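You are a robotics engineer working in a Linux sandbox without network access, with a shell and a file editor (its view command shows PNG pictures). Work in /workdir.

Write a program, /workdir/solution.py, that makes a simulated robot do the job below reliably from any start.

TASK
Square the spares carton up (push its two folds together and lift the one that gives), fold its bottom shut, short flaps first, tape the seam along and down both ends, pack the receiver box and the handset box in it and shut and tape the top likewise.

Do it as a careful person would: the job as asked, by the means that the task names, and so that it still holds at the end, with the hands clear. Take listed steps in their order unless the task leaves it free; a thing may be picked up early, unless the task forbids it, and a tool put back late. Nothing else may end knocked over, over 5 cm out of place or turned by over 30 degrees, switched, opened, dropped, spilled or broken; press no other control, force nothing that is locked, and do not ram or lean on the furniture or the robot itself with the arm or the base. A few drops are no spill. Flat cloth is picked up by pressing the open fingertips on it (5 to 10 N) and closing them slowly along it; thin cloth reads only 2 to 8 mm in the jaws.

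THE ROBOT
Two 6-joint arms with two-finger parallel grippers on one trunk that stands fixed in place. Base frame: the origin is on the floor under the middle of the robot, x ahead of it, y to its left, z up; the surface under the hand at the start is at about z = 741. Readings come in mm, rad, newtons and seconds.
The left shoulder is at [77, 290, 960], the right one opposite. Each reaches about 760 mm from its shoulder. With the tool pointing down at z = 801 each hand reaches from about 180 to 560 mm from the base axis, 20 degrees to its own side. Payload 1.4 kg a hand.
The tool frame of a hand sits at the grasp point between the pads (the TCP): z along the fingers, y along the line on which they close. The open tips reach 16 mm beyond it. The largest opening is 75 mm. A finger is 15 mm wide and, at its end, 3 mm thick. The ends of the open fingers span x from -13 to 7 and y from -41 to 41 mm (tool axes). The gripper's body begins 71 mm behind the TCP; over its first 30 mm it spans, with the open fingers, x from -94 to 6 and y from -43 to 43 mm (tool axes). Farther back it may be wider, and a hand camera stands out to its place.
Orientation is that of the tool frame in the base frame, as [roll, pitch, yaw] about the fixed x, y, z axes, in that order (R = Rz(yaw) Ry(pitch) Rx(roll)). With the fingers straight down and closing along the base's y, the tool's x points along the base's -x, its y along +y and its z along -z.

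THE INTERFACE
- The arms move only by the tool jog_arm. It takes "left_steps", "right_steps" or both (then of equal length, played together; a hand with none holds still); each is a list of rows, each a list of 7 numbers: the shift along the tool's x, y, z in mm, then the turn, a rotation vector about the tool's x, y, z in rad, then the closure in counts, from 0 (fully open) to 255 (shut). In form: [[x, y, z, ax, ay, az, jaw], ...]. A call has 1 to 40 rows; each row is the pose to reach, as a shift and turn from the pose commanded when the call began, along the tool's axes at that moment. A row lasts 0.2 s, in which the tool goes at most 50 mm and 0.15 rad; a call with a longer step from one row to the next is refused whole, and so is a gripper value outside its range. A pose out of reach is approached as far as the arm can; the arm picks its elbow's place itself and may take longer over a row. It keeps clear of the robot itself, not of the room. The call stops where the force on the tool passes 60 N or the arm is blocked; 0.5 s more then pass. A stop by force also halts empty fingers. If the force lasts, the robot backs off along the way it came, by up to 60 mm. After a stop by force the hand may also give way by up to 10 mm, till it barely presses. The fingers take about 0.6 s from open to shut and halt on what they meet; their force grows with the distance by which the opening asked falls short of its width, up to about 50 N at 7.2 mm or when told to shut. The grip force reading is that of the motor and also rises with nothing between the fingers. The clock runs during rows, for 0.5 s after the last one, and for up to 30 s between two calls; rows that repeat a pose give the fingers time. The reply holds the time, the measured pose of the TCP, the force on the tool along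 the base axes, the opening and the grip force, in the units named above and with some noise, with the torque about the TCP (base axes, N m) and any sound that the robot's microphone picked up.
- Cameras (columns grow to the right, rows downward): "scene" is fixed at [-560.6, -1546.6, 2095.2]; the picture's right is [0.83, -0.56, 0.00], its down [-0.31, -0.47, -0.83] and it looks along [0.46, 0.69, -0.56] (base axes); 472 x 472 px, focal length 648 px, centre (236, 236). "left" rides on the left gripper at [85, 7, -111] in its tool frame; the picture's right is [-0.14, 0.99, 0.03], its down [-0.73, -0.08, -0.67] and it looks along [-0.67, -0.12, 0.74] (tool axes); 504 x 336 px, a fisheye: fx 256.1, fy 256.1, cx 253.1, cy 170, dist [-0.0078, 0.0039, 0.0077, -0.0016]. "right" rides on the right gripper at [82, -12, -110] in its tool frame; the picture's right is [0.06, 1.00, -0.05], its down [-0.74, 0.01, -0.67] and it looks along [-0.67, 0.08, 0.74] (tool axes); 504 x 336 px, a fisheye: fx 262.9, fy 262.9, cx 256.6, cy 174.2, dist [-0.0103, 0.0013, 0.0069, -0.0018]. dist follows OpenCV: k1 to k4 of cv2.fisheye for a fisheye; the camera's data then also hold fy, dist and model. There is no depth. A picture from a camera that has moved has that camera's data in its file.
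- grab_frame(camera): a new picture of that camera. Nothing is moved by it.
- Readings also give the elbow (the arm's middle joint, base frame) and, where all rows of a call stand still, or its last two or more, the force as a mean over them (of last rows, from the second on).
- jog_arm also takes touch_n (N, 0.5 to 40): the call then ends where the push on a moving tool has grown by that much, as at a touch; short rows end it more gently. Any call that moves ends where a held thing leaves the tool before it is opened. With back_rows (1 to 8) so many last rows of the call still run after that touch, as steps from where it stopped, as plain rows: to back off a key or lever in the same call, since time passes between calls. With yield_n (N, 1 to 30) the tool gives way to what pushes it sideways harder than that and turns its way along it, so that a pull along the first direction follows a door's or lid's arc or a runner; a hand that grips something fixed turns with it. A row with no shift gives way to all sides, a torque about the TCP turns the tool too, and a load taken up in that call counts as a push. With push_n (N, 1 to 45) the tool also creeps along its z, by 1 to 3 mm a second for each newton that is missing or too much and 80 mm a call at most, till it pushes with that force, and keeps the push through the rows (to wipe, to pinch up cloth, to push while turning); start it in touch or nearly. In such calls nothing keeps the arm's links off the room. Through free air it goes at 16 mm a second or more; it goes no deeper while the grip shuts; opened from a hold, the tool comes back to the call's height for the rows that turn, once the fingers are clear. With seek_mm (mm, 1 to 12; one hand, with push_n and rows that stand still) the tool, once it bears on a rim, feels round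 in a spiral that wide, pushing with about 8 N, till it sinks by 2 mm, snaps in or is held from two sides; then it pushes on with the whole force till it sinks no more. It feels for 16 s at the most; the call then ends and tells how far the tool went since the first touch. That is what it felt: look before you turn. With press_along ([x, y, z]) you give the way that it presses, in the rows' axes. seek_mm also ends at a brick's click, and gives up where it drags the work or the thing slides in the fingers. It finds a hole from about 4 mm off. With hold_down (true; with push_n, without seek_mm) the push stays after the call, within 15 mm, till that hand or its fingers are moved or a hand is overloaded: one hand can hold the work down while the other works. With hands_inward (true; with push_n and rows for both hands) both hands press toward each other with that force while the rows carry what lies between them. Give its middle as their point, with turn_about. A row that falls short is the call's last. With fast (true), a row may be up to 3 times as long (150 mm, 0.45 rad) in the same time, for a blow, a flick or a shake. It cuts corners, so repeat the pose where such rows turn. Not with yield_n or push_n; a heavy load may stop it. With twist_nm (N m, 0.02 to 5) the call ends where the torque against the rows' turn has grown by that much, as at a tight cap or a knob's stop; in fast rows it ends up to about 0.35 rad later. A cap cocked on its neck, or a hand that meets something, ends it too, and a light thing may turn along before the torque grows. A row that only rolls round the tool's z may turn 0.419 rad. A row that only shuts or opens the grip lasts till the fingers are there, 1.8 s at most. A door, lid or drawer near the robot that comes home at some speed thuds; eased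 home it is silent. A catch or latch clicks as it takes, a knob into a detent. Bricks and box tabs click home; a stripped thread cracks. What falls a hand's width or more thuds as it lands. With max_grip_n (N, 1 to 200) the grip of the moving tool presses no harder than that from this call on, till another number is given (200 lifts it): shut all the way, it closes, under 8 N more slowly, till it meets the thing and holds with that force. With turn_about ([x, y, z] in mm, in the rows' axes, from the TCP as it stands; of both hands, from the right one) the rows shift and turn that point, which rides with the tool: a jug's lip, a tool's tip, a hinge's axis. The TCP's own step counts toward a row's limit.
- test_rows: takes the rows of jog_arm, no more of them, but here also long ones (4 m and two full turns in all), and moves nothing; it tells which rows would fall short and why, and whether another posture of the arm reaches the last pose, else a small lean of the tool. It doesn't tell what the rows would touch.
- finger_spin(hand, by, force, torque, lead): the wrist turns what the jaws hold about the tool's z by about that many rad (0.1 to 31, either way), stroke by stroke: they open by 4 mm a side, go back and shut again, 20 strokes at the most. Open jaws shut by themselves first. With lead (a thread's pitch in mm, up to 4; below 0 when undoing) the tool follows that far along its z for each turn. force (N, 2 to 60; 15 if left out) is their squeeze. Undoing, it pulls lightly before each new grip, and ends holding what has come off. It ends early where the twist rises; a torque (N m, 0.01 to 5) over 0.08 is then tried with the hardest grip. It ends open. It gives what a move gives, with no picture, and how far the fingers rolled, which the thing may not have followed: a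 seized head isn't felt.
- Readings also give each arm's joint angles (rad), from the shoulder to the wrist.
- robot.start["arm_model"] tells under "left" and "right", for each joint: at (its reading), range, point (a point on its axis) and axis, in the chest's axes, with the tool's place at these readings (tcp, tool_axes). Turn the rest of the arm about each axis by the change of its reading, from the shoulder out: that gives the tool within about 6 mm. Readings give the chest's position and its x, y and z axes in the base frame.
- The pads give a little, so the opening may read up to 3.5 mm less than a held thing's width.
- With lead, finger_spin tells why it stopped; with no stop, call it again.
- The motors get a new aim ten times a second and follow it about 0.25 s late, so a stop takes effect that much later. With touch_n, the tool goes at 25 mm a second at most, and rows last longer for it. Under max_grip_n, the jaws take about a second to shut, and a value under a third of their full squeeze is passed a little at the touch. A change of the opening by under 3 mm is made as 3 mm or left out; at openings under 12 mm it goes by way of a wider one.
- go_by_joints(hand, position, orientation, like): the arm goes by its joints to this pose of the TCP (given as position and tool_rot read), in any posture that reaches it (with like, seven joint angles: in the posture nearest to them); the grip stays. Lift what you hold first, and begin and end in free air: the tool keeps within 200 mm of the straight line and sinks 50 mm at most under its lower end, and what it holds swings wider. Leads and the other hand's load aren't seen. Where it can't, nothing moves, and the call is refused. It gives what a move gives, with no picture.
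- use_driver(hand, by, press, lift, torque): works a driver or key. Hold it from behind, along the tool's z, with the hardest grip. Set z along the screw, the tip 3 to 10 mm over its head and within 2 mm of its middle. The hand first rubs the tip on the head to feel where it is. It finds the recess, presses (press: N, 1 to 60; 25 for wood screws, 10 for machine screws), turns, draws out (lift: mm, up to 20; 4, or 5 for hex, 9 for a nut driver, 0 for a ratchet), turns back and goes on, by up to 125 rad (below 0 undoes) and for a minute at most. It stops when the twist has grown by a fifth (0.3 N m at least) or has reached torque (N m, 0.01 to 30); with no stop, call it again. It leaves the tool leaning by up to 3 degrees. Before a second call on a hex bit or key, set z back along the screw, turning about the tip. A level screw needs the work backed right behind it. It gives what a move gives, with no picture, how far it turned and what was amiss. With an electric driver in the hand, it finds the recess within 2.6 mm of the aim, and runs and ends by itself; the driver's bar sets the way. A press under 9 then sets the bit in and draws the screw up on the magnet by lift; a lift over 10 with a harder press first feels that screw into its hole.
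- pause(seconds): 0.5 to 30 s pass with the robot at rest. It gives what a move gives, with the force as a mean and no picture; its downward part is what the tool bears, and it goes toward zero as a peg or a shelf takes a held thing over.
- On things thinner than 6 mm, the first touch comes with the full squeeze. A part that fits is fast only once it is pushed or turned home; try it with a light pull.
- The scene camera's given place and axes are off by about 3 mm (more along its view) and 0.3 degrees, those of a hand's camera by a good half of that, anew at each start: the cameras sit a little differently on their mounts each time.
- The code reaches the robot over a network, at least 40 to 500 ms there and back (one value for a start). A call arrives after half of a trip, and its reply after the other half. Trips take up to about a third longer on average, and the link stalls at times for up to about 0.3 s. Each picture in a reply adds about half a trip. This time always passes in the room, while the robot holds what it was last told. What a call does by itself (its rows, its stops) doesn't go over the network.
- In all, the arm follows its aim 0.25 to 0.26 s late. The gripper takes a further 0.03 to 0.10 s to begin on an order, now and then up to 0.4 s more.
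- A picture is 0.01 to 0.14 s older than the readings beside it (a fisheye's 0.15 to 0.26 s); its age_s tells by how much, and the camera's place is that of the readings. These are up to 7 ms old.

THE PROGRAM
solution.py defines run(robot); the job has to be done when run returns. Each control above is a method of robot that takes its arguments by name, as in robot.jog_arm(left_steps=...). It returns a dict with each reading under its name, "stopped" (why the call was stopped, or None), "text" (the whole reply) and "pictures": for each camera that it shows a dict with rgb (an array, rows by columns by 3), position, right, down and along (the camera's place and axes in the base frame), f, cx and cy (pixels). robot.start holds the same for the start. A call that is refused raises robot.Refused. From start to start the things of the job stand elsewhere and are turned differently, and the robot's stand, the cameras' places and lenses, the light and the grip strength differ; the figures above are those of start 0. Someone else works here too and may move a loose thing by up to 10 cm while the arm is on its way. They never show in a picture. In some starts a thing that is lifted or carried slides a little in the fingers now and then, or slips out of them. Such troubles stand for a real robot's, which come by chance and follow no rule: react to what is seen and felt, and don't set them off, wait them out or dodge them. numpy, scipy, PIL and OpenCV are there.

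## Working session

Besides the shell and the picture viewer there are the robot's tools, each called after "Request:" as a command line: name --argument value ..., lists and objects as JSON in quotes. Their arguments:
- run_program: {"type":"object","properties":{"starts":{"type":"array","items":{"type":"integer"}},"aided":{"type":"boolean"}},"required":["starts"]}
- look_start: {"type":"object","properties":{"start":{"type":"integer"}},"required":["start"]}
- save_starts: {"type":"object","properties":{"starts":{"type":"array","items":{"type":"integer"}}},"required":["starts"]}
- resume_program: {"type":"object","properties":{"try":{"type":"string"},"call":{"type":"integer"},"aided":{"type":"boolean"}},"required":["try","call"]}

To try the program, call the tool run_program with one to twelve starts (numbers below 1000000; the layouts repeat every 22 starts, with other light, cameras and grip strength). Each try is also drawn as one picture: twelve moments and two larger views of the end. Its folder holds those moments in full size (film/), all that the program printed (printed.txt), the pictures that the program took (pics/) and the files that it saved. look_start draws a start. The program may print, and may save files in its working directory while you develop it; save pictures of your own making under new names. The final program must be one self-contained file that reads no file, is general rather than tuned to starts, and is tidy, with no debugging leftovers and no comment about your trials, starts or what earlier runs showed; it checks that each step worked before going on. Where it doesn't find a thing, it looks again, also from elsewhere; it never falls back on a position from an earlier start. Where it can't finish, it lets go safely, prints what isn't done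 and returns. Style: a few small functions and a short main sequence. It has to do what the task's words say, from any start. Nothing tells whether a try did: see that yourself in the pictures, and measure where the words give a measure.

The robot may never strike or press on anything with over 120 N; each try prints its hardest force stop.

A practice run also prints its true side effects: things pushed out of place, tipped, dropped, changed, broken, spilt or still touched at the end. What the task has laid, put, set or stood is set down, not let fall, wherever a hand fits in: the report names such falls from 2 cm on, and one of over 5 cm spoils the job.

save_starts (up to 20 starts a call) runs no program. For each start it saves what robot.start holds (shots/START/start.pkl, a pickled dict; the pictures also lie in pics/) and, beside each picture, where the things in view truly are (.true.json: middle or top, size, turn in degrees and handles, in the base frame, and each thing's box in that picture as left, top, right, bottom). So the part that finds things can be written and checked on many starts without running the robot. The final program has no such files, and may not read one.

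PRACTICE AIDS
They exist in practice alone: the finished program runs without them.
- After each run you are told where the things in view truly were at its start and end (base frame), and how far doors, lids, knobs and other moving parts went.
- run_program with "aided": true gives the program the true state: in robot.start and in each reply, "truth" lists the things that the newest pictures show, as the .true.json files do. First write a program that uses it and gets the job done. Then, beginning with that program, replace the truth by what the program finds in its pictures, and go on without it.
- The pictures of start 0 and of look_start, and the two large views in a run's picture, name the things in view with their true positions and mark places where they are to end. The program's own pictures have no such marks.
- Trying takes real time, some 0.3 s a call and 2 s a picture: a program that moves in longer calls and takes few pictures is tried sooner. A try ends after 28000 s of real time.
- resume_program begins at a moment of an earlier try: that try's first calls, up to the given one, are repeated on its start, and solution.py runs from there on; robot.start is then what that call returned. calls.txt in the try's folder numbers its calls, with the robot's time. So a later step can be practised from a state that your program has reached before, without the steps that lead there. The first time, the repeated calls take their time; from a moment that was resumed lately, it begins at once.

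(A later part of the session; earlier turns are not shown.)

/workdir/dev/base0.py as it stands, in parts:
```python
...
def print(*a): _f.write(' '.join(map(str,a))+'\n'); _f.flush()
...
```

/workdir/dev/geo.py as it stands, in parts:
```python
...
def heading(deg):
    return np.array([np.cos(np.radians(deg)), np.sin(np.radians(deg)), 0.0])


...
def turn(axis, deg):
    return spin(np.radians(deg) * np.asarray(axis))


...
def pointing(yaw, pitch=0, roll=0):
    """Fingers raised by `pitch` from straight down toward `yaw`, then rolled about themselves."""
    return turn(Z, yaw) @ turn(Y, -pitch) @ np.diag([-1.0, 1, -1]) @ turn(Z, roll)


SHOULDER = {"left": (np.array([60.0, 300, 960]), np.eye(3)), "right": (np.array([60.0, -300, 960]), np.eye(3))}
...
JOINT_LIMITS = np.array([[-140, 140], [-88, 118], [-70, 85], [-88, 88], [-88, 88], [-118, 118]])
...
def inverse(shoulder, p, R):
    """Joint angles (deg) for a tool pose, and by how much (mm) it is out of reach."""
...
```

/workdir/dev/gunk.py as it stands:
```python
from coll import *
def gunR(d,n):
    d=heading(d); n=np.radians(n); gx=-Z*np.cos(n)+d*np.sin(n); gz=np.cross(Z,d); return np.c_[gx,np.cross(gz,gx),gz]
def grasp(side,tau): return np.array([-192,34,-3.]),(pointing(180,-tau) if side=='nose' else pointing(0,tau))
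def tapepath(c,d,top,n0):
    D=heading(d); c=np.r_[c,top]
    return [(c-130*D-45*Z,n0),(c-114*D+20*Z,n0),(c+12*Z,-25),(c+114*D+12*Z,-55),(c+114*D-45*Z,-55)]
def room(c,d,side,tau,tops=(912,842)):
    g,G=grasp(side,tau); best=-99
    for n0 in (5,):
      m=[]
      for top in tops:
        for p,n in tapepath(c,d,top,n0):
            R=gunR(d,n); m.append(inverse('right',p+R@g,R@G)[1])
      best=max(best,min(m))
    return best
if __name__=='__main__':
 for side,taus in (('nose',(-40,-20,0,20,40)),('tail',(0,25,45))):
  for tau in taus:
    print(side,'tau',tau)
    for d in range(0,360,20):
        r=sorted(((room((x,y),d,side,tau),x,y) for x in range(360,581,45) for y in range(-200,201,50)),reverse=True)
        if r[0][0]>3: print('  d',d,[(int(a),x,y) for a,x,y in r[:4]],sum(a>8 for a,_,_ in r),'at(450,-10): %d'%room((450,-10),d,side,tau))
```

```bash
cd /workdir && cat dev/see.py dev/find.py
```

```text
class View:
    """A picture of a hand's camera, and where it was taken from."""

    def __init__(self, hand):
        picture = hand.rig.robot.grab_frame(camera=hand.side)["pictures"][hand.side]
        p, R = hand.reading()
        self.side, self.joints, self.rgb = hand.side, hand.joints_now() - hand.zero, picture["rgb"]
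        self.place = R.T @ (picture["position"] - p)
        self.axes = R.T @ np.c_[picture["right"], picture["down"], picture["along"]]
        self.focal, self.centre = np.array([picture["f"], picture["fy"]]), np.array([picture["cx"], picture["cy"]]) - 0.5
        self.lens = np.r_[picture["dist"][::-1], 1]
        self.correct(hand)

    def correct(self, hand):
        p, R = forward(hand.shoulder, self.joints + hand.zero)
        self.p, self.R = p + R @ (self.place + hand.mount[:3]), R @ spin(np.radians(hand.mount[3:])) @ self.axes

    def pixels(self, points):
        d = (points - self.p) @ self.R
        across = np.linalg.norm(d[..., :2], axis=-1, keepdims=True) + 1e-9
        angle = np.arctan2(across, d[..., 2:])
        return self.centre + self.focal * d[..., :2] / across * angle * np.polyval(self.lens, np.minimum(angle, 1.4) ** 2)

    def rays(self, pixels):
        """Directions of these pixels in the camera's axes."""
        d = (pixels - self.centre) / self.focal
        angle = radius = np.linalg.norm(d, axis=-1, keepdims=True) + 1e-9
        for _ in range(4):
            angle = radius / np.polyval(self.lens, angle ** 2)
        return np.concatenate([d / radius * np.sin(angle), np.cos(angle)], -1)

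    def sample(self, image, points):
        """The values of an image of this view at a grid of points; 0 outside of it."""
        return cv2.remap(image.astype(np.float32), self.pixels(points).astype(np.float32), None, cv2.INTER_LINEAR)

    def on_fingers(self, pixels):
        """Which of these pixels show the camera's own shut hand."""
        rays = self.rays(pixels) @ self.axes.T
        _, y, z = np.moveaxis(self.place + rays * (15 - self.place[0]) / np.minimum(rays[..., :1], -1e-3), -1, 0)
        return (z < 10) & (abs(y) < np.where(z < -58, 54, 10 - 0.35 * z))


def refine(misfit, start, spread, scales):
    """Robust least squares: small values, of about `spread`, that make the misfits small on ever finer scales."""
    x, firmness = np.array(start, float), np.asarray(spread, float) ** -2
    for scale in scales:
        r = misfit(x)
        J = np.transpose([(misfit(x + 1e-3 * e) - r) / 1e-3 for e in np.eye(len(x))])
        w = (scale + r * r / scale) ** -2
        x = x - np.linalg.solve(J.T * w @ J + np.diag(firmness), J.T @ (w * r) + firmness * x)
    return x


def features(view):
    grey = cv2.createCLAHE(2, (4, 4)).apply(cv2.cvtColor(view.rgb, cv2.COLOR_RGB2GRAY))
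    points, looks = cv2.SIFT_create(1500, contrastThreshold=0.02).detectAndCompute(grey, None)
    if not points:
        return np.zeros((0, 3)), np.zeros((0, 128))
    pixels = np.array([point.pt for point in points]) - 0.25
    free = ~view.on_fingers(pixels)
    return view.rays(pixels)[free], np.sqrt(looks / looks.sum(1, keepdims=True))[free]


def shared_features(views):
    """All features (view number and ray), and the pairs of them that look alike."""
    rays, looks = zip(*map(features, views))
    first, pairs = np.cumsum([0, *map(len, rays)]), []
    for i, j in itertools.combinations(range(len(views)), 2):
        if min(len(rays[i]), len(rays[j])) > 2:
            unlike = 1 - looks[i] @ looks[j].T
            best, two = unlike.argmin(1), np.partition(unlike, 1, axis=1)
            clear = (two[:, 0] < 0.64 * two[:, 1]) & (unlike.argmin(0)[best] == np.arange(len(best)))
            pairs.append([first[i] + np.flatnonzero(clear), first[j] + best[clear]])
    return np.repeat(np.arange(len(views)), np.diff(first)), np.vstack(rays), np.hstack(pairs)


def crossings(starts, rays, spot):
    """For each ray, the point where all rays to its spot meet best."""
    across = np.eye(3) - rays[:, :, None] * rays[:, None]
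    A, b = np.zeros((spot.max() + 1, 3, 3)) + 1e-9 * np.eye(3), np.zeros((spot.max() + 1, 3, 1))
    np.add.at(A, spot, across)
    np.add.at(b, spot, across @ starts[..., None])
    return np.linalg.solve(A, b)[spot, :, 0]


def calibrate(rig, views):
    """Find the joints' zeros and the seats of shoulders and cameras with which the rays to shared spots meet."""
    seen_in, rays, pairs = shared_features(views)
    focal, spread = views[0].focal[0], np.repeat([3, 3, 2, 0.2, 3, 3, 2, 0.2, 3, 0.3], 3)[:-1]

    def cameras(x, which, shift=0):
        for hand, (zero, mount) in zip(rig.hands, x[:24].reshape(2, 2, 6)):
            hand.zero, hand.mount = zero, mount
            hand.shoulder = SHOULDER[hand.side][0] + hand.sign * x[24:27] + shift, turn([*x[27:], 0], hand.sign)
        for view in views:
            view.correct(getattr(rig, view.side))
        return np.array([view.p for view in views])[seen_in[which]], np.array([view.R for view in views])[seen_in[which]]

    def pair_misfit(x):
        (p, q), R = cameras(x, pairs)
        a, b = np.einsum("knab,knb->kna", R, rays[pairs])
        a_side, b_side = np.cross(q - p, a), np.cross(q - p, b)
        return focal * (a_side * b).sum(1) / np.sqrt((a_side ** 2 + b_side ** 2).sum(1))

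    def spot_misfit(x):
        p, R = cameras(x, used)
        to_spot = unit(crossings(p, np.einsum("nab,nb->na", R, rays[used]), spot[used]) - p)
        rig.dbg = crossings(p, np.einsum("nab,nb->na", R, rays[used]), spot[used])
        return focal * (np.einsum("nab,na->nb", R, to_spot) - rays[used]).ravel()

    x = refine(pair_misfit, 0 * spread, np.r_[spread[:24], spread[24:] / 100], np.repeat([20, 8, 3, 1.5], 3))
    pairs = pairs[:, abs(pair_misfit(x)) < 1.5]
    spot = connected_components(coo_matrix((pairs[0] >= 0, tuple(pairs)), (len(rays),) * 2), directed=False)[1]
    used = np.bincount(spot)[spot] > 2
    if used.sum() < 200:
        raise Trouble("the hands' pictures do not agree")
    x = refine(spot_misfit, x, spread / 3, [3, 2, 1, 1, 0.5, 0.5, 0.5])
    cameras(x, used)
    # A shift of both arms alike does not show in the pictures: choose it so that readings hold near the work.
    work = [(hand, np.array([430, 100 * hand.sign, 780])) for hand in rig.hands]
    cameras(x, used, np.mean([p - forward(hand.shoulder, hand.true_joints(p, pointing(0)))[0] for hand, p in work], 0))


SURVEY = [(15, 0, 10, 75, 0, 0), (-15, 30, -50, 75, -35, 10), (-5, 30, -30, 75, -60, -75), (-40, -35, 25, 45, 10, -50),
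          (-50, -15, 25, 75, 50, 35), (-50, -30, 15, 75, 30, 100), (-25, 15, -40, 75, -10, 100),
          (-20, 40, -50, 75, 15, 60), (40, -35, 15, 45, -40, 100), (35, -30, 60, 0, -70, 75), (35, 15, 55, -60, -45, 80),
          (-5, 22, 45, -57, -70, -90), (35, -15, 40, 65, -65, 5), (50, 0, 10, 75, 0, 0), (20, 15, -10, 75, 0, 0),
          (-25, 15, -10, 75, 0, 0)]


def posture(hand, joints):
    """The aim that these joint angles give the left hand, or its mirror image for the right."""
    return Aim(*forward(hand.shoulder, np.multiply(joints, [hand.sign, 1, 1, 1, hand.sign, hand.sign])), 0)


def survey(rig):
    """Look at the bench from many sides with both hands, and calibrate the arms by these pictures."""
    views = []
    for hand in rig.hands:
        hand.anchor()
    for joints in SURVEY:
        rig.swing({hand: posture(hand, joints) for hand in rig.hands}, rest=2)
        views += [View(hand) for hand in rig.hands]
    calibrate(rig, views)
    for hand in rig.hands:
        hand.aim = hand.now()
    return views


CELL = 5
BENCH = np.dstack(np.meshgrid(np.arange(150.0, 900, CELL), np.arange(-950.0, 700, CELL), [0.0], indexing="ij"))


def tints(view):
    """How red, how blue and how bright each pixel is, on a log scale."""
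    red, green, blue = np.log(cv2.GaussianBlur(view.rgb.astype(np.float32), (0, 0), 0.7) + 4).transpose(2, 0, 1)
    return np.dstack([red - green, blue - green, np.maximum(green, np.maximum(red, blue))])


def mosaic(views, image, points):
    """For each of a grid of points, the median of what the views' images show there."""
    shown = []
    for view in views:
        free = ~view.on_fingers(np.dstack(np.indices(view.rgb.shape[:2])[::-1]))
        hidden = (view.sample(free, points) < 0.99) | (unit(points - view.p)[..., 2] > -0.4)
        values = np.atleast_3d(view.sample(image(view), points))
        shown.append(np.ma.array(values, mask=np.broadcast_to(hidden[..., None], values.shape)))
    return np.ma.median(np.ma.stack(shown), axis=0).filled(np.nan).squeeze()


class Colours:
    """Tells things by their tint against the table's. Each test gives an image from -1 (no) to 1 (yes)."""

    def __init__(self, views, height):
        self.table, self.warmth = {}, {}
        for side in ("left", "right"):
            cells = mosaic([view for view in views if view.side == side], tints, BENCH + height * Z)
            cells = cells[(abs(BENCH[..., 0] - 500) < 140) & (abs(BENCH[..., 1] + 150) < 480) & np.isfinite(cells[..., 0])]
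            warmth = cells[:, 0] - cells[:, 1]
            low = np.percentile(warmth, 30)
            self.table[side] = np.median(cells[warmth < low + 0.15], 0)
            self.warmth[side] = np.median(warmth[warmth > low + 0.3]) - self.table[side] @ [1, -1, 0]

    def of(self, view):
        """Red and blue against the table's, warmth against the card's, and whether it is not the dark robot."""
        red, blue, bright = (tints(view) - self.table[view.side]).transpose(2, 0, 1)
        warm = (red - blue) / self.warmth[view.side]
        return red, blue, warm, (bright > -0.6) | (red < 0.05) | (warm > 0.7) | (warm < -0.4)

    def card(self, view):
        _, _, warm, lit = self.of(view)
        return lit * np.clip(4 * (warm - 0.5), -1, 1)

    def blue(self, view):
        red, blue, _, lit = self.of(view)
        return lit * np.clip(8 * (np.minimum(blue, blue - red) - 0.22), -1, 1)

    def box(self, view):
        red, blue, warm, lit = self.of(view)
        return lit * np.clip(np.minimum(20 * (np.maximum(red, blue) - 0.1), 4 * (0.6 - warm)), -1, 1)

    def bare(self, view):
        red, blue, _, lit = self.of(view)
        return lit * np.clip(20 * (0.12 - np.maximum(abs(red), abs(blue))), -1, 1)


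def block(xs, ys, zs):
    return np.array(list(itertools.product(xs, ys, zs)), float)


def disc(x, y, radius, zs):
    return np.array([[x, y, z] + radius * heading(a) for a in range(0, 360, 20) for z in zs])


def placed(solids, x, y, z, yaw):
    return [solid @ turn(Z, -yaw) + [x, y, z] for solid in solids]


def fit(views, colour, shape, guess, spread):
    """The values, within `spread` of `guess`, for which the convex solids of `shape` best cover this colour.

    Also gives how clearly (up to 1) the colour ends at their outline.
    """
    middle, half = np.vstack(shape(*guess)).mean(0), 320
    views = [view for view in views if (abs(view.pixels(middle) - view.centre) < 1.2 * view.centre).all()]
    views = sorted(views, key=lambda view: np.linalg.norm(middle - view.p))[:10]
    grid = np.dstack([*np.indices((2 * half, 2 * half))[::-1] - half, np.full((2 * half, 2 * half), half)])
    axes = [tool_axes(middle - view.p, view.R[:, 1]) for view in views]
    images = [view.sample(colour(view), view.p + grid @ R.T) for view, R in zip(views, axes)]

    def covers(x):
        solids = shape(*x)
        for view, R, image in zip(views, axes, images):
            ahead = [(solid - view.p) @ R for solid in solids]
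            corners = [np.int32(16 * half * (1 + d[:, :2] / np.maximum(d[:, 2:], 20))) for d in ahead]
            left, top, wide, high = np.array(cv2.boundingRect(np.vstack(corners))) // 16
            left, top = np.clip([left - 5, top - 5], 0, 2 * half - 1)
            part = image[top:top + high + 12, left:left + wide + 12]
            mask = np.zeros(part.shape, np.uint8)
            for points in corners:
                cv2.fillConvexPoly(mask, cv2.convexHull(points - np.int32([16 * left, 16 * top])), 1, shift=4)
            yield part, mask

    best = differential_evolution(lambda x: -sum((part * mask).sum() for part, mask in covers(x)),
                                  np.c_[np.subtract(guess, spread), np.add(guess, spread)], x0=guess,
                                  popsize=10, maxiter=80, tol=0, atol=2, polish=False, seed=0).x
    inside, outside = [], []
    for part, mask in covers(best):
        inside += list(part[mask > cv2.erode(mask, np.ones((9, 9)))])
        outside += list(part[mask < cv2.dilate(mask, np.ones((9, 9)))])
    return best, (np.sum(inside) - np.sum(outside)) / (np.abs(inside + outside).sum() + 200)


def footprint(solids, yaw, margin=0):
    """The cells round their origin that lie within this margin of the solids."""
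    beside = np.ones((121, 121), np.uint8)
    for solid in placed(solids, 0, 0, 0, yaw):
        cv2.fillConvexPoly(beside, cv2.convexHull(np.int32(solid[:, 1::-1] / CELL + 60.5)), 0)
    return np.float32(cv2.distanceTransform(beside, cv2.DIST_L2, 3) * CELL <= margin)


def cuboid(length, width, height):
    return [block((-length / 2, length / 2), (-width / 2, width / 2), (0, height))]


class Thing:
    """Something on the table: convex solids of a named colour, the rest of it, and their origin and heading."""

    def __init__(self, rig, name, colour, solids, rest=()):
        self.rig, self.name, self.colour, self.solids, self.rest = rig, name, colour, solids, list(rest)
        self.p, self.yaw = 0 * Z, 0

    def at(self, x=0, y=0, z=0):
        return self.p + turn(Z, self.yaw) @ [x, y, z]

    def covers(self, margin):
        """The cells of the bench within this margin of the thing."""
        origin = np.float32(abs(BENCH - self.p + 1e-6)[..., :2].max(-1) < CELL / 2)
        return cv2.filter2D(origin, -1, footprint(self.solids + self.rest, self.yaw + 180, margin), borderType=0) > 0.5

    def search(self, views):
        """Put it roughly where its colour has its outline, away from the other things."""
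        points = BENCH + (self.rig.table + 0.7 * np.vstack(self.solids)[:, 2].max()) * Z
        cells = np.nan_to_num(mosaic(views, getattr(self.rig.colours, self.colour), points)).clip(0)
        for other in set(self.rig.things) - {self}:
            cells[other.covers(15)] = 0
        rings = [[footprint(self.solids, yaw, margin) for margin in (0, 25, 45)] for yaw in range(0, 360, 5)]
        scores = [cv2.filter2D(cells, -1, inner + near - far) for inner, near, far in rings]
        step, row, column = np.unravel_index(np.argmax(scores), np.shape(scores))
        self.p, self.yaw = BENCH[row, column] + self.rig.table * Z, wrap(5 * step)

    def locate(self, views, within=(20, 20, 10), shape=None, sizes=(), spread=()):
        """Fit its place and heading, and the sizes of `shape`, to the views. Gives the sizes, or None if unclear."""
        shape = shape or (lambda: self.solids)
        (x, y, yaw, *sizes), self.clarity = fit(
            views, getattr(self.rig.colours, self.colour),
            lambda x, y, yaw, *sizes: placed(shape(*sizes), x, y, self.rig.table, yaw),
            [*self.p[:2], self.yaw, *sizes], [*within, *spread])
        if self.clarity < 0.35:
            return None
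        self.p, self.yaw, self.solids = np.array([x, y, self.rig.table]), yaw, shape(*sizes)
        return sizes


HANDLE_AND_HUB = [block((-153, -28), (-28, -6), (12, 46)), disc(36, 8.5, 33, (52, 55))]
ROLL_AND_NOSE = [disc(36, 8.5, 54, (0, 58)), block((20, 153), (-62, -20), (0, 58))]


def find_things(rig, views):
    """Find the table's height, the carton, the tape gun and the boxes."""
    rig.table = 741
    rig.colours = Colours(views, rig.table)
    rig.things = carton, rig.gun, *rig.boxes = [
        Thing(rig, "carton", "card", cuboid(340, 241, 9)), Thing(rig, "tape gun", "blue", HANDLE_AND_HUB, ROLL_AND_NOSE),
        Thing(rig, "box", "box", cuboid(126, 52, 34)), Thing(rig, "box", "box", cuboid(126, 52, 34))]
    rig.carton = carton
    carton.search(views)
    rig.table = fit(views, rig.colours.card, lambda *x: placed(carton.solids, *x), [*carton.p, carton.yaw], [20, 20, 20, 8])[0][2]
    for thing in rig.things:
        thing.search(views)
        size = (cuboid, np.ptp(thing.solids[0], axis=0), (28, 12, 9)) if thing in rig.boxes else ()
        if thing.locate(views, (20, 20, 10), *size) is None:
            raise Trouble(f"the {thing.name} is not to be seen")
    # The slits between the upper flaps lie nearer to the fold that stays down.
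    across = np.r_[-115:-55:3, 55:115:3]
    points = np.array([[carton.at(along, y, 9) for y in across] for along in np.r_[-40:-20, 20:40]])
    near, far = np.nanmean(mosaic(views, tints, points)[..., 2], axis=1).reshape(2, -1).min(1)
    carton.yaw = wrap(carton.yaw + 180 * (far < near))
    rig.boxes.sort(key=lambda box: np.nanmean(mosaic(views, tints, BENCH[box.covers(0)][None] + box.at(z=30) * Z) @ [0, -2, 1]))
    rig.boxes[0].name, rig.boxes[1].name = "receiver box", "handset box"
```

```bash
cd /workdir && cat dev/dev.py dev/build.py dev/dry.py dev/m_long.py dev/gun0.py; ls dev; cat runs/069_start18/log.txt | cut -c1-200 | sed -n 1,60p
```

```text
# ---------------- dev only ----------------
import pickle, base64, builtins, traceback
np.set_printoptions(precision=1, suppress=True, linewidth=250)
_f = open('log.txt', 'w')
def log(*a): _f.write(' '.join(map(str, a)) + '\n'); _f.flush()
def _short(n): return n.replace('spares carton', 'c').replace(' flap', '').replace(' bottom', 'B').replace(' top', 'T').replace(' wall','W').replace('c ','').replace('front','f').replace('back','b').replace('left','l').replace('right','r')
class Spy:
    def __init__(s, robot, n=0):
        s.r, s.n, s.start, s.Refused, s.rig = robot, n, robot.start, robot.Refused, None
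        s.T = {t['name']: t for t in robot.start.get('truth', [])}; s.states = {}; s.rec = []
    def __getattr__(s, name):
        def call(**kw):
            r = getattr(s.r, name)(**kw); s.n += 1
            s.T.update({t['name']: t for t in r.get('truth', [])})
            s.rec.append((s.n, name, {k: v for k, v in r.items() if k != 'pictures'}, {c: {k: v for k, v in p.items() if k != 'rgb'} for c, p in r.get('pictures', {}).items()}))
            o = [f'#{s.n} {name[:4]}', kw.get('camera', r.get('time', ''))]
            if s.rig is not None:
                if 'left_position' in r:
                    s.rig.state = r
                    for h in (s.rig.left, s.rig.right):
                        if h.side + '_steps' in kw:
                            a = h.now(); o += [h.side[0].upper(), h.aim.tip.round(), 'e', a.tip - h.aim.tip, np.degrees(rotvec(a.R @ h.aim.R.T)).round(), 'w%.0f' % h.width(), 'f', h.felt()]
                s.snap()
            ex = ' | '.join(l for l in r['text'].split('\n') if not l.startswith(('time:', 'left_', 'right_', 'chest ', 'right joints allow', 'left joints allow', 'taken')))
            if ex: o += ['TEXT', ex]
            log(*o)
            t = sorted(f"{_short(t['name'])}={t['now']:.0f}" for t in r.get('truth', []) if 'now' in t and abs(t['now']) > 2 and 'back wall' not in t['name'])
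            t += [f"{t['name'][:3]}{[int(x) for x in t['centre']]}y{t.get('yaw',0):.0f}t{t.get('tilt','')}" for t in r.get('truth', []) if t['name'] in SHOW]
            if t and t != s.__dict__.get('_t'): log('        ', *t); s._t = t
            return r
        return call
    def snap(s):
        rig = s.rig; robot, state = rig.robot, rig.state
        rig.dbg = None
        rig.robot, rig.state = None, {k: v for k, v in state.items() if k not in ('pictures', 'truth', 'text')}
        s.states[s.n] = _dumps(rig); rig.robot, rig.state = robot, state
SHOW = ['spares carton']
import io
class _P(pickle.Pickler):
    def persistent_id(s, o):
        return o.__name__ if isinstance(o, type) and globals().get(o.__name__) is o and o.__module__ == __name__ else None
class _U(pickle.Unpickler):
    def persistent_load(s, n): return globals()[n]
def _dumps(o):
    b = io.BytesIO(); _P(b).dump(o); return b.getvalue()
def keep(name, o): open(name + '.pk', 'wb').write(_dumps(o))
def run(robot):
    spy = Spy(robot, RESUME_N)
    try:
        if RESUME:
            rig = _U(io.BytesIO(base64.b64decode(RESUME))).load(); rig.robot = spy
        else:
            rig = Rig(spy)
        spy.rig = rig
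        main(rig)
    except Exception:
        log(traceback.format_exc()); builtins.print(traceback.format_exc()[-600:])
    if spy.rig is not None: spy.snap()
    pickle.dump(spy.states, open('states.pkl', 'wb')); pickle.dump(spy.rec, open('rec.pkl', 'wb'))
def true_carton(T):
    """centre of the walls' box and yaw from the truth"""
    W = [T.get('spares carton' + n) for n in (' left wall', ' right wall')]
    a, b = (np.array(w['centre']) for w in W); return (a + b) / 2, bearing(b - a)
def report(rig, thing):
    T = rig.robot.T
    try:
        if thing.name == 'carton': c, yaw = true_carton(T)
        else: t = T[thing.name.replace('tape', 'blue tape')]; c, yaw = t['centre'], t['yaw']
        log('   SEEN', thing.name, thing.p[:2], '%.1f' % thing.yaw, 'err', (thing.p - c)[:2], '%.1f' % wrap(thing.yaw - yaw, 180), 'clarity %.2f' % thing.clarity)
    except (KeyError, TypeError): log('   SEEN', thing.name, thing.p[:2], '%.1f' % thing.yaw, 'clarity %.2f' % thing.clarity)
_locate = Thing.locate
def _loc(self, views, within=(20, 20, 10), shape=None, sizes=(), spread=()):
    if DRY:
        if shape: self.solids = shape(*sizes)
        return list(sizes)
    r = _locate(self, views, within, shape, sizes, spread); report(self.rig, self)
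    if r: log('   SIZES', np.array(r))
    if len(views) < 5:
        I = []
        for v in views:
            im = v.rgb.copy()
            for s in placed(self.solids, *self.p, self.yaw):
                P = np.vstack([np.linspace(a, b, 12) for a in s for b in s])
                cv2.polylines(im, [cv2.convexHull(np.int32(v.pixels(P) * 16))], True, (255, 0, 0), 1, cv2.LINE_AA, 4)
            I.append(im)
        cv2.imwrite('fit_%03d.png' % self.rig.robot.n, np.hstack(I)[..., ::-1])
    return r
Thing.locate = _loc
DRY = False
def peek(rig, c='scene'): rig.robot.grab_frame(camera=c)
#!/usr/bin/env python3
"""build.py main.py [try call]"""
import sys,pickle,base64,glob,os
os.chdir('/workdir/dev')
parts=[p for p in open('PARTS').read().split()]
src=''.join(open(p).read() for p in parts)+open('dev.py').read()
if len(sys.argv)>2:
    d=glob.glob(f'../runs/{sys.argv[2]}*')[0]; n=int(sys.argv[3])
    st=pickle.load(open(d+'/states.pkl','rb'))[n]
    src+=f'RESUME_N={n}\nRESUME={base64.b64encode(st)!r}\n'
else: src+='RESUME_N=0\nRESUME=None\n'
src+=open(sys.argv[1]).read()
compile(src,'solution.py','exec'); open('../solution.py','w').write(src)
"""dry.py [run call]: run solution.py on a fake robot to catch unreachable poses"""
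import sys,pickle,glob,os,numpy as np
sys.path.insert(0,'/workdir/dev'); os.makedirs('/tmp/dry',exist_ok=True); os.chdir('/tmp/dry')
T={}; last=None
if len(sys.argv)<3:
    from cam import start,truth
    last=start(18); T=truth(18)
else:
  d=glob.glob(f'/workdir/runs/{sys.argv[1]}*')[0]; n=int(sys.argv[2])
  for k,name,r,p in pickle.load(open(d+'/rec.pkl','rb')):
    if k<=n:
        T.update({t['name']:t for t in r.get('truth',[])})
        if 'left_position' in r: last=r
for a in sys.argv[3:]: exec(a)
last=dict(last,truth=list(T.values()),text='',stopped=None)
last["pictures"]=__import__("cam").start(18)["pictures"]
class Fake:
    start=last; Refused=RuntimeError
    def __getattr__(s,n): return lambda **k:last
g={'__name__':'sol'}; exec(compile(open('/workdir/solution.py').read(),'/workdir/solution.py','exec'),g); g["calibrate"]=lambda *a:None; g["DRY"]=True; H=g['Hand']; H.joints_now=lambda s:s.joints(s.aim); H.anchor=lambda s:None; H.width=lambda s:s.aim.width if hasattr(s,'aim') else 75
import traceback; from tapek import arm,dist,plate,POLE
TR=[]; _play=g['Rig'].play
def play(s,tracks):
    who=[f'{f.name}:{f.line[:50]}' for f in traceback.extract_stack() if f.name not in('play','move','swing')][-1]
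    for i in range(0,len(next(iter(tracks.values()))),2): TR.append((who,[tracks[h][::-1][i] if h in tracks else h.aim for h in s.hands],s.table))
    _play(s,tracks)
_e=H.eased; EZ={}
def eased(s,a,room=4):
    b=_e(s,a,room); d=np.degrees(np.linalg.norm(g['rotvec'](a.R.T@b.R)))
    if d>1: who=s.side+[f' {f.name}:{f.line[:50]}' for f in traceback.extract_stack() if f.name not in('eased','move','swing')][-1]; EZ[who]=max(EZ.get(who,0),round(d))
    return b
H.eased=eased; g['Rig'].play=play; g["run"](Fake())
W={}
for who,(a,b),t in TR:
    A,B=arm('left',a.p,a.R,round(a.width,-1))[0],arm('right',b.p,b.R,round(b.width,-1))[0]; AB=np.vstack([A,B])
    W[who]=np.minimum(W.get(who,999),[dist(A,B),plate(AB),dist(AB,POLE),AB[:,2].min()-(t or 741)+22])
with open('/tmp/dry/warn.txt','w') as f:
    for k,v in W.items():
        if v.min()<10: print('NEAR arms/plate/pole/table+22',v.round(),k,file=f)
    for k,v in EZ.items(): print('EASED',v,k,file=f)
def main(rig):
    L,Rh=rig.left,rig.right; look=lambda c='scene':rig.robot.grab_frame(camera=c)
    look(); c=np.array([449,-19,904.]); a=-90; u=heading(a); v=heading(a+90)
    def at(h,deg,pitch,r=50,gap=0,f=0):
        t=np.radians(deg); s=1 if h is L else -1
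        i=s*u; along=Z*np.cos(t)+i*np.sin(t); out=Z*np.sin(t)-i*np.cos(t)
        return h.eased(tip_at(c-102*i+r*along+(4+gap)*out,pointing(bearing(i),pitch),50,-f*out),2)
    c[:2]=453,-24
    def lo(deg,r=56,gap=0,f=0,up=0):
        t=np.radians(deg); o={}
        for h,s in((L,1),(Rh,-1)):
            i=-s*v; along=Z*np.cos(t)+i*np.sin(t); out=Z*np.sin(t)-i*np.cos(t)
            o[h]=h.eased(tip_at(c+(4+up)*Z-72*i+r*along+(5+gap)*out+np.interp(deg,[10,40],[14,0])*s*u,turn(u,8 if s>0 else 0)@pointing(bearing(s*u),52),0,-f*(out+0.2*np.cos(t)*along)),4)
        return o
    for d in (45,60,75,88): rig.move(lo(d,r=50,f=7),60,rest=2)
    rig.move(lo(88,r=50,f=9),60,rest=38)
    look()
    for d in (70,40): rig.move(lo(d),40,rest=2)
    rig.move({h:h.eased(h.aim.shifted(50*Z-60*s*u)) for h,s in((L,1),(Rh,-1))})
    look()
def gunR(d,n):
    d=heading(d); n=np.radians(n); gx=-Z*np.cos(n)+d*np.sin(n); gz=np.cross(Z,d); return np.c_[gx,np.cross(gz,gx),gz]
GR=np.array([-192,34,-3.]); GG=pointing(180,-5)
def gun(p,d,n,f=(0,0,0)): return tip_at(p,gunR(d,n)@GG,0,f,GG.T@-GR)
def true_roller(rig):
    t=rig.robot.T['blue tape gun']; c=np.array(t['centre']); h=np.array(t['handles'][0])-c
    G=rig.right.now().R@GG.T; a=unit(G@[-94,-17,0]); G=spin(np.cross(a,unit(h)))@G
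    return c+G@[142,-51,0]
PARTS
ba.py
ba2.py
ba3.py
ba4.py
ba5.py
ba6.py
ba7.py
ba8.py
ba9.py
base0.py
build.py
cam.py
camerr.py
coll.py
dev.py
dry.py
find.py
fits.sh
genposes.py
geo.py
go.sh
gun0.py
gunk.py
job.py
kin.py
last.sh
layouts.py
lib.py
log.txt
m.py
m_cal.py
m_long.py
m_square.py
m_tumble.py
motion.py
motion_old.py
plot.py
see.py
sheet.py
t1.py
t2.py
t3.py
t4.py
t5.py
tapek.py
x1.py
zoom.py
#125 jog_ 289.8 L [465.  51. 906.] e [-0.1 -1.1  1.2] [-1.  1. -0.] w56 f [ 0.6  0.  -0.5]
         lB=96 lW=88 rB=93 rW=88 spa[391, -19, 856]y-87t90
#126 jog_ 292.2 L [ 465.  121. 1026.] e [-0.7  0.9  2. ] [ 0. -0.  0.] w56 f [-0.  -0.7 -0.5] R [ 464. -131. 1028.] e [-1.4 -0.8  0.6] [0. 0. 0.] w56 f [ 0.3  0.  -0.4]
         lB=84 lW=88 rB=88 rW=88 spa[390, -19, 856]y-87t90
#127 jog_ 299.0 L [ 445.  198. 1279.] e [-2.1  0.   3.4] [-0. -0.  0.] w0 f [ 0.6 -1.  -0.4] R [ 447. -185. 1275.] e [-0.1 -0.3 -1.8] [-0.  0.  0.] w0 f [ 0.3 -0.1  0.2]
#128 grab left
#129 grab right
   SEEN carton [465.8 -15.5] -88.4 err [3.3 2. ] -0.9 clarity 0.82
   SIZES [63.9  1.7]
#130 jog_ 308.4 L [ 562.  -27. 1027.] e [ 1.7 -0.8  1.4] [ 0. -0.  0.] w0 f [-0.1 -0.2  0.1] R [ 369.   -4. 1027.] e [0.6 0.5 2. ] [ 0. -0. -0.] w0 f [-0.   0.3 -0.4]
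#131 jog_ 309.9 L [562. -27. 963.] e [-0.2 -0.9 -1.7] [ 0. -0. -0.] w0 f [-0.3  0.5  0.4] R [369.  -4. 963.] e [ 1.1  0.1 -1.4] [-0. -0.  0.] w0 f [-0.3 -0.4  0.6]
#132 jog_ 311.2 L [542. -27. 963.] e [ 6.1  0.8 -0.1] [ 0. -1.  1.] w0 f [-0.8  0.1  0.4] R [389.  -4. 963.] e [-5.4  0.  -1.2] [-0.  1.  0.] w0 f [0.8 0.3 0. ]
         lB=84 lW=87 rB=88 rW=87 spa[392, -21, 856]y-84t90
#133 jog_ 312.8 L [534. -28. 963.] e [ 3.1  1.5 -0.7] [ 0. -1.  0.] w0 f [-3.6  0.  -0.7] R [397.  -3. 963.] e [-1.9 -3.2 -2.4] [-0.  1. -0.] w0 f [ 3.2  0.8 -1.1]
         bB=11 fB=10 lB=84 lW=88 rB=88 rW=88 spa[393, -25, 856]y-82t90
#134 jog_ 314.0 L [527. -25. 962.] e [-0.1 -0.4 -2.4] [ 0. -0.  0.] w0 f [-5.1  0.3 -1.6] R [404.  -6. 962.] e [-3.5 -2.  -2.7] [-1.  1. -0.] w0 f [ 5.1  0.9 -2. ]
         bB=20 fB=13 lB=84 lW=88 rB=88 rW=88 spa[394, -26, 856]y-81t90
#135 jog_ 315.3 L [521. -22. 961.] e [ 2.7 -2.  -2.2] [-0. -1.  0.] w0 f [-7.3  1.2 -2.8] R [411.  -9. 961.] e [-6.3 -0.8 -1.7] [-1.  2. -0.] w0 f [ 6.9  0.8 -3.8]
         bB=24 fB=16 lB=84 lW=91 rB=88 rW=91 spa[395, -28, 856]y-82t90
#136 jog_ 316.6 L [513. -19. 958.] e [-10.4  -3.9 -14.7] [ 1.  2. -1.] w0 f [-7.3  2.  -2.9] R [418. -12. 958.] e [-2.6  2.1 -3.1] [-0.  1.  0.] w0 f [ 7.3 -0.8 -4.8]
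         bB=56 fB=28 lB=89 lW=93 rB=88 rW=93 spa[397, -29, 856]y-82t90
#137 grab scene
         bB=57 fB=28 lB=89 lW=93 rB=88 rW=93 spa[397, -29, 856]y-82t90
#138 jog_ 325.6 L [487. -15. 912.] e [-22.   19.  -40.1] [6. 7. 2.] w0 f [ 0.4 -0.7 -2.1] R [445. -16. 912.] e [-13.8 -19.6 -37.2] [-6.  5. -1.] w0 f [-0.2 -0.4 -0.7]
         bB=33 fB=9 lB=99 lW=88 rB=88 rW=88 spa[444, -30, 856]y-29t90
#139 jog_ 330.1 L [487. -15. 912.] e [-22.   19.  -40.1] [6. 7. 2.] w0 f [ 0.4 -0.7 -2.1] R [445. -16. 912.] e [-13.8 -19.6 -37.2] [-6.  5. -1.] w0 f [-0.2 -0.4 -0.7]
#140 grab scene
#141 jog_ 333.4 L [508. -14. 949.] e [-0.9 -0.2 -1.3] [ 0. -0. -0.] w0 f [-0.3  0.4  0.3] R [423. -17. 949.] e [-0.2 -1.  -2.8] [-0.  0. -0.] w0 f [-0.1 -0.2  0.6]
         bB=31 fB=9 lB=86 lW=88 rB=88 rW=88 spa[449, -22, 856]y-29t90
#142 jog_ 334.9 L [508.  46. 999.] e [-0.3  0.6 -3.1] [ 0.  0. -0.] w0 f [-0.4  0.6  0.5] R [423. -77. 999.] e [-0.4 -0.8 -1.5] [ 0.  0. -0.] w0 f [ 0.1 -0.3  0.2]
#143 jog_ 341.6 L [ 445.  198. 1279.] e [-0.6 -0.2  1.4] [ 0. -0.  0.] w0 f [ 0.4 -0.4  0.1] R [ 447. -185. 1275.] e [-1.8  0.   1. ] [-0. -0.  0.] w0 f [ 0.6  0.5 -0.2]
         bB=31 fB=9 lB=86 lW=88 rB=88 spa[449, -22, 856]y-29t90
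#144 grab left
#145 grab right
   SEEN carton [465.8 -15.5] -88.4 err [-21.2 -54.5] -59.0 clarity 0.28
#146 jog_ 351.2 L [464.  45. 985.] e [-0.2 -0.1 -3.8] [ 0.  1. -0.] w70 f [0.  0.3 1. ] R [439. -96. 985.] e [ 0.3 -0.5 -1. ] [ 0.  0. -0.] w0 f [-0.1 -0.2  0.4]
#147 jog_ 355.9 L [464.  45. 910.] e [-18.2  12.  -21. ] [ 4.  4. -0.] w40 f [  0.7  -0.4 -11.2]
         bB=33 lB=115 lW=88 rB=88 spa[461, -5, 856]y-16t90
#148 jog_ 358.4 R [439. -96. 910.] e [-10.2  -5.6 -16.8] [-2.  3.  0.] w0 f [-0.6 -0.   0.5]
#149 grab scene
#150 jog_ 364.1 L [429.   2. 910.] e [-47.7  38.5 -61.6] [11. 13. -0.] w40 f [ 0.5 -0.5 -1.4] R [532. -97. 910.] e [-13.1  -4.6 -20.9] [-2.  4. -0.] w0 f [-0.3 -0.   0. ]
         bB=25 lB=125 lW=92 rB=92 spa[441, -26, 856]y34t90
#151 grab scene
#152 jog_ 366.7 L [381.  40. 923.] e [-2.8  0.1 -9.3] [ 1.  1. -0.] w40 f [-0.   0.1  3.3] R [ 519. -102.  964.] e [-0.1  0.6  3.2] [ 0. -0. -0.] w0 f [ 0.5  0.  -0.9]
         bB=25 fB=2 lB=84 lW=89 rB=87 spa[445, -18, 856]y53t90
#153 jog_ 372.2 L [ 445.  198. 1279.] e [-0.2  0.6 -0.2] [ 0.  0. -0.] w0 f [ 0.8 -0.5  0.3] R [ 447. -185. 1275.] e [ 0.5  0.7 -1.9] [-0. -0. -0.] w0 f [-1.4 -0.9 -0.2]
         bB=25 fB=2 lB=84 rB=87 spa[445, -18, 856]y53t90
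#154 grab left
         bB=25 fB=2 lB=84 rB=87 rW=89 spa[445, -18, 856]y53t90
#155 grab right
   SEEN carton [480 -30] -32.0 err [ 91.5 -57. ] -84.8 clarity 0.32
```

```bash
cd /workdir && cat dev/lib.py && cat > /tmp/a.py <<'E'
import sys; sys.path.insert(0,'/workdir/dev')
from lib import *
def room(side,p,R):
    j,b=inverse(SHOULDER[side],p,R); return ((j-JOINT_LIMITS.T)*[[1],[-1]]).min()-b, j
for top in (174,107):
  for spot,angs in (((460,-10,-90),(0,)),((480,-30,-32),(0,40,75))):
    for side in (1,-1):
      for pitch in (65,75,85):
        o=[]
        for a in angs:
          for back in (0,45):
            u=heading(spot[2]); inward=-side*heading(spot[2]+90)
            M=turn(np.cross(Z,inward),a)
            p=np.array([*spot[:2],741+top-4])-70*inward-(90+back)*u+M@(50*Z)
            r,j=room('left',p,M@pointing(spot[2],pitch)); o.append(round(r))
        print(top,spot[2],'far' if side>0 else 'near',pitch,o,j.round())
E
python3 /tmp/a.py
```

```text
"""all parts as one module, for offline tests"""
import os,sys,pickle,glob,time
for _p in open('/workdir/dev/PARTS').read().split(): exec(compile(open('/workdir/dev/'+_p).read(),'/workdir/dev/'+_p,'exec'))
np.set_printoptions(precision=1,suppress=True,linewidth=220)
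def save(f,rgb): cv2.imwrite(f,np.ascontiguousarray(rgb[...,::-1]))
def sheet(I,cols,f='/workdir/v/a.png'):
    I=[np.dstack([i]*3) if i.ndim==2 else i for i in I]; I=I+[0*I[0]]*(-len(I)%cols); save(f,np.vstack([np.hstack(I[i:i+cols]) for i in range(0,len(I),cols)]).astype(np.uint8))
class _U(pickle.Unpickler):
    def persistent_load(s, n): return globals()[n]
def kept(f): return _U(open(glob.glob(f if f[0]=='/' else '/workdir/runs/'+f)[0],'rb')).load()
import io
def rundir(run): return sorted(glob.glob(f'/workdir/runs/{run}*'))[0]
def rig_at(run,n,_c={}):
    d=rundir(run)
    if d not in _c: _c[d]=pickle.load(open(d+'/states.pkl','rb'))
    return _U(io.BytesIO(_c[d][n])).load()
def views_of(run):
    """{call: View} with .T (truth so far) and .rig"""
    d=rundir(run); out={}; T={}; files={s:[f for f in sorted(glob.glob(f'{d}/pics/*_{s}.png'),key=lambda f:int(f.split('/')[-1].split('_')[0]))] for s in('left','right')}
    rec=pickle.load(open(d+'/rec.pkl','rb'))
    for s in files: k=sum(s in p for *_,p in rec); files[s]=files[s][len(files[s])-k:]
    for n,name,r,p in rec:
        T={**T,**{t['name']:t for t in r.get('truth',[])}}
        for s in files:
            if s in p:
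                p[s]['rgb']=cv2.imread(files[s].pop(0))[...,::-1].copy(); rig=rig_at(run,n)
                rig.robot=type('F',(),dict(grab_frame=lambda self,camera:dict(pictures=p)))(); v=out[n]=View(getattr(rig,s)); v.T=T; rig.robot=None; v.rig=rig
    return out
def surveyed(run,n=None):
    """calibrated survey views, truth, rig"""
    V=views_of(run); vs=list(V.values())[:2*len(SURVEY)]; rig=rig_at(run,n or list(V)[2*len(SURVEY)-1]+1)
    for v in vs: v.correct(getattr(rig,v.side))
    return vs,vs[-1].T,rig
174 -90 far 65 [25, 24] [ -5.  45. -30.  64. -64.  78.]
174 -90 far 75 [15, 13] [ -3.  45. -24.  58. -75.  78.]
174 -90 far 85 [7, 3] [ -2.  44. -16.  45. -85.  72.]
174 -90 near 65 [27, 24] [ -7.  11.  20.  43. -64.  73.]
174 -90 near 75 [17, 14] [ -4.  13.  24.  37. -74.  73.]
174 -90 near 85 [9, 3] [ -2.  14.  31.  21. -85.  65.]
174 -32 far 65 [43, 33, 40, 31, 21, 17] [-60.  25.  57. -71.  52.  68.]
174 -32 far 75 [33, 24, 32, 22, 10, 4] [-58.  26.  63. -84.  40.  72.]
174 -32 far 85 [26, 16, 19, 15, 0, -7] [-53.  29.  68. -95.  26.  74.]
174 -32 near 65 [49, 40, 37, 27, 14, 8] [-26.  23.  65. -80. -30. -73.]
174 -32 near 75 [39, 31, 30, 20, 5, -2] [-31.  25.  69. -90. -15. -74.]
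174 -32 near 85 [30, 23, 19, 15, -3, -11] [-38.  28.  72. -99.   1. -75.]
107 -90 far 65 [25, 24] [ -5.  47. -19.  51. -64.  78.]
107 -90 far 75 [15, 13] [ -3.  48. -16.  46. -75.  78.]
107 -90 far 85 [7, 3] [ -2.  49. -10.  33. -85.  72.]
107 -90 near 65 [27, 24] [ -7.  18.  29.  28. -64.  73.]
107 -90 near 75 [17, 14] [ -4.  21.  32.  22. -74.  73.]
107 -90 near 85 [9, 3] [ -2.  24.  37.   5. -85.  65.]
107 -32 far 65 [35, 25, 36, 25, 7, 0] [-60.  44.  54. -88.  52.  68.]
107 -32 far 75 [28, 17, 19, 13, -5, -14] [ -58.   48.   60. -102.   40.   72.]
107 -32 far 85 [7, 0, -1, -10, -16, -26] [ -53.   52.   63. -114.   26.   74.]
107 -32 near 65 [42, 32, 32, 21, -2, -12] [ -26.   45.   62. -100.  -30.  -73.]
107 -32 near 75 [34, 25, 16, 10, -11, -23] [ -31.   49.   65. -111.  -15.  -74.]
107 -32 near 85 [11, 6, -2, -10, -19, -31] [ -38.   54.   66. -119.    1.  -75.]
```

```bash
cd /workdir && sed -i 's/for spot,angs in .*/for spot,angs in (((515,-110,-42),(0,40,75)),((490,-110,-55),(0,40,75))):/; s/(65,75,85)/(65,72)/' /tmp/a.py && python3 /tmp/a.py; cat dev/tapek.py | head -40
```

```text
174 -42 far 65 [64, 53, 57, 46, 27, 21] [-56.  32.  43. -67.  38.  71.]
174 -42 far 72 [57, 46, 47, 40, 21, 14] [-54.  32.  47. -74.  29.  73.]
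174 -42 near 65 [64, 53, 57, 46, 27, 21] [-28.  32.  43. -67. -38. -71.]
174 -42 near 72 [57, 46, 47, 40, 21, 14] [-30.  32.  47. -74. -29. -73.]
174 -55 far 65 [63, 57, 51, 41, 20, 14] [-49.  28.  53. -74.  18.  74.]
174 -55 far 72 [60, 50, 45, 36, 15, 9] [-46.  29.  55. -79.   8.  75.]
174 -55 near 65 [55, 45, 51, 47, 32, 28] [-22.  34.  38. -60. -56. -67.]
174 -55 near 72 [48, 38, 50, 41, 24, 19] [-24.  33.  43. -69. -49. -70.]
107 -42 far 65 [57, 46, 45, 40, 16, 8] [-56.  47.  41. -80.  38.  71.]
107 -42 far 72 [46, 40, 33, 27, 9, 1] [-54.  48.  44. -87.  29.  73.]
107 -42 near 65 [58, 46, 45, 40, 16, 8] [-28.  47.  41. -80. -38. -71.]
107 -42 near 72 [46, 40, 33, 27, 9, 1] [-30.  48.  44. -87. -29. -73.]
107 -55 far 65 [61, 50, 40, 35, 7, -1] [-49.  46.  50. -89.  18.  74.]
107 -55 far 72 [49, 45, 30, 24, 2, -7] [-46.  47.  52. -95.   8.  75.]
107 -55 near 65 [49, 38, 49, 43, 21, 16] [-22.  48.  36. -72. -56. -67.]
107 -55 near 72 [42, 32, 35, 30, 13, 6] [-24.  49.  41. -82. -49. -70.]
from coll import *
from gunk import gunR
from scipy.spatial import cKDTree
def tube(a,b,r,n=8):
    e=unit(b-a); p=unit(np.cross(e,[.1,.2,1])); q=np.cross(e,p)
    return np.array([c+r*(np.cos(t)*p+np.sin(t)*q) for c in np.linspace(a,b,n) for t in np.arange(8)*np.pi/4])
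def arm(side,p,R,w):
    P,q,room=arm_points(side,p,R,w); L=links(SHOULDER[side],q)
    return np.vstack([P,tube(L[1][0],L[2][0],38),tube(L[2][0],L[2][0]+L[2][1]@[60,0,60],42,3)]),room
GUN=np.array([[x,34+y,z] for x in range(-295,-160,20) for y in(-11,11) for z in(-17,17)]+[[-106+54*np.cos(t),59.5+54*np.sin(t),z] for t in np.arange(16)*np.pi/8 for z in(-29,0,29)]+[[x,y,z] for x,y in((10,0),(0,-11),(-12,26),(-40,0),(-80,0),(-120,0),(-160,20)) for z in(-29,29)])
POLE=tube(np.array([0,0,900.]),np.array([0,0,1500.]),20,30)
def dist(A,B): return cKDTree(A).query(B)[0].min()
def score(c,d,tau,hu=-10,lean=28,pitch=25,v=False):
    D=heading(d); G=pointing(180,-tau); g=np.array([-192,34,-3.]); V=heading(d-90); o=[]
    for top in (915,835):
        C=np.r_[c,top]; R=turn(D,lean)@pointing(d+180,pitch); H,hr=arm('left',C-hu*D+50*V-R@[0,0,16],R,0)
        R=pointing(d+180,33); H1,hr1=arm('left',C+60*D-R@[0,0,16],R,36)
        for i,(p,n) in enumerate([(C-135*D-45*Z,8),(C-114*D+22*Z,8),(C-20*D+12*Z,8),(C-20*D+12*Z,8),(C+40*D+12*Z,-25),(C+100*D+20*Z,-55),(C+125*D,-55),(C+114*D-45*Z,-55),(C+120*D-45*Z,-35)]):
            R=gunR(d,n); A,r=arm('right',p+R@g,R@G,22); A=np.vstack([A,p+GUN@R.T])
            o.append([r,min(hr,hr1),dist(A,H1 if i<3 else H),dist(A,POLE),plate(A)])
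    if v: print(np.array(o))
    return np.min(o,0)
if __name__=='__main__':
    res=[]
    for tau in (10,20,30):
      for d in (130,140,150,160):
        for x in (430,470,510):
          for y in (-150,-100,-50,0,50):
            s=score((x,y),d,tau); res.append((min(s[0]*2,s[1]*2,*s[2:]),tau,d,x,y,s))
    res.sort(key=lambda r:-r[0])
    for r in res[:25]: print(*r[1:])
```

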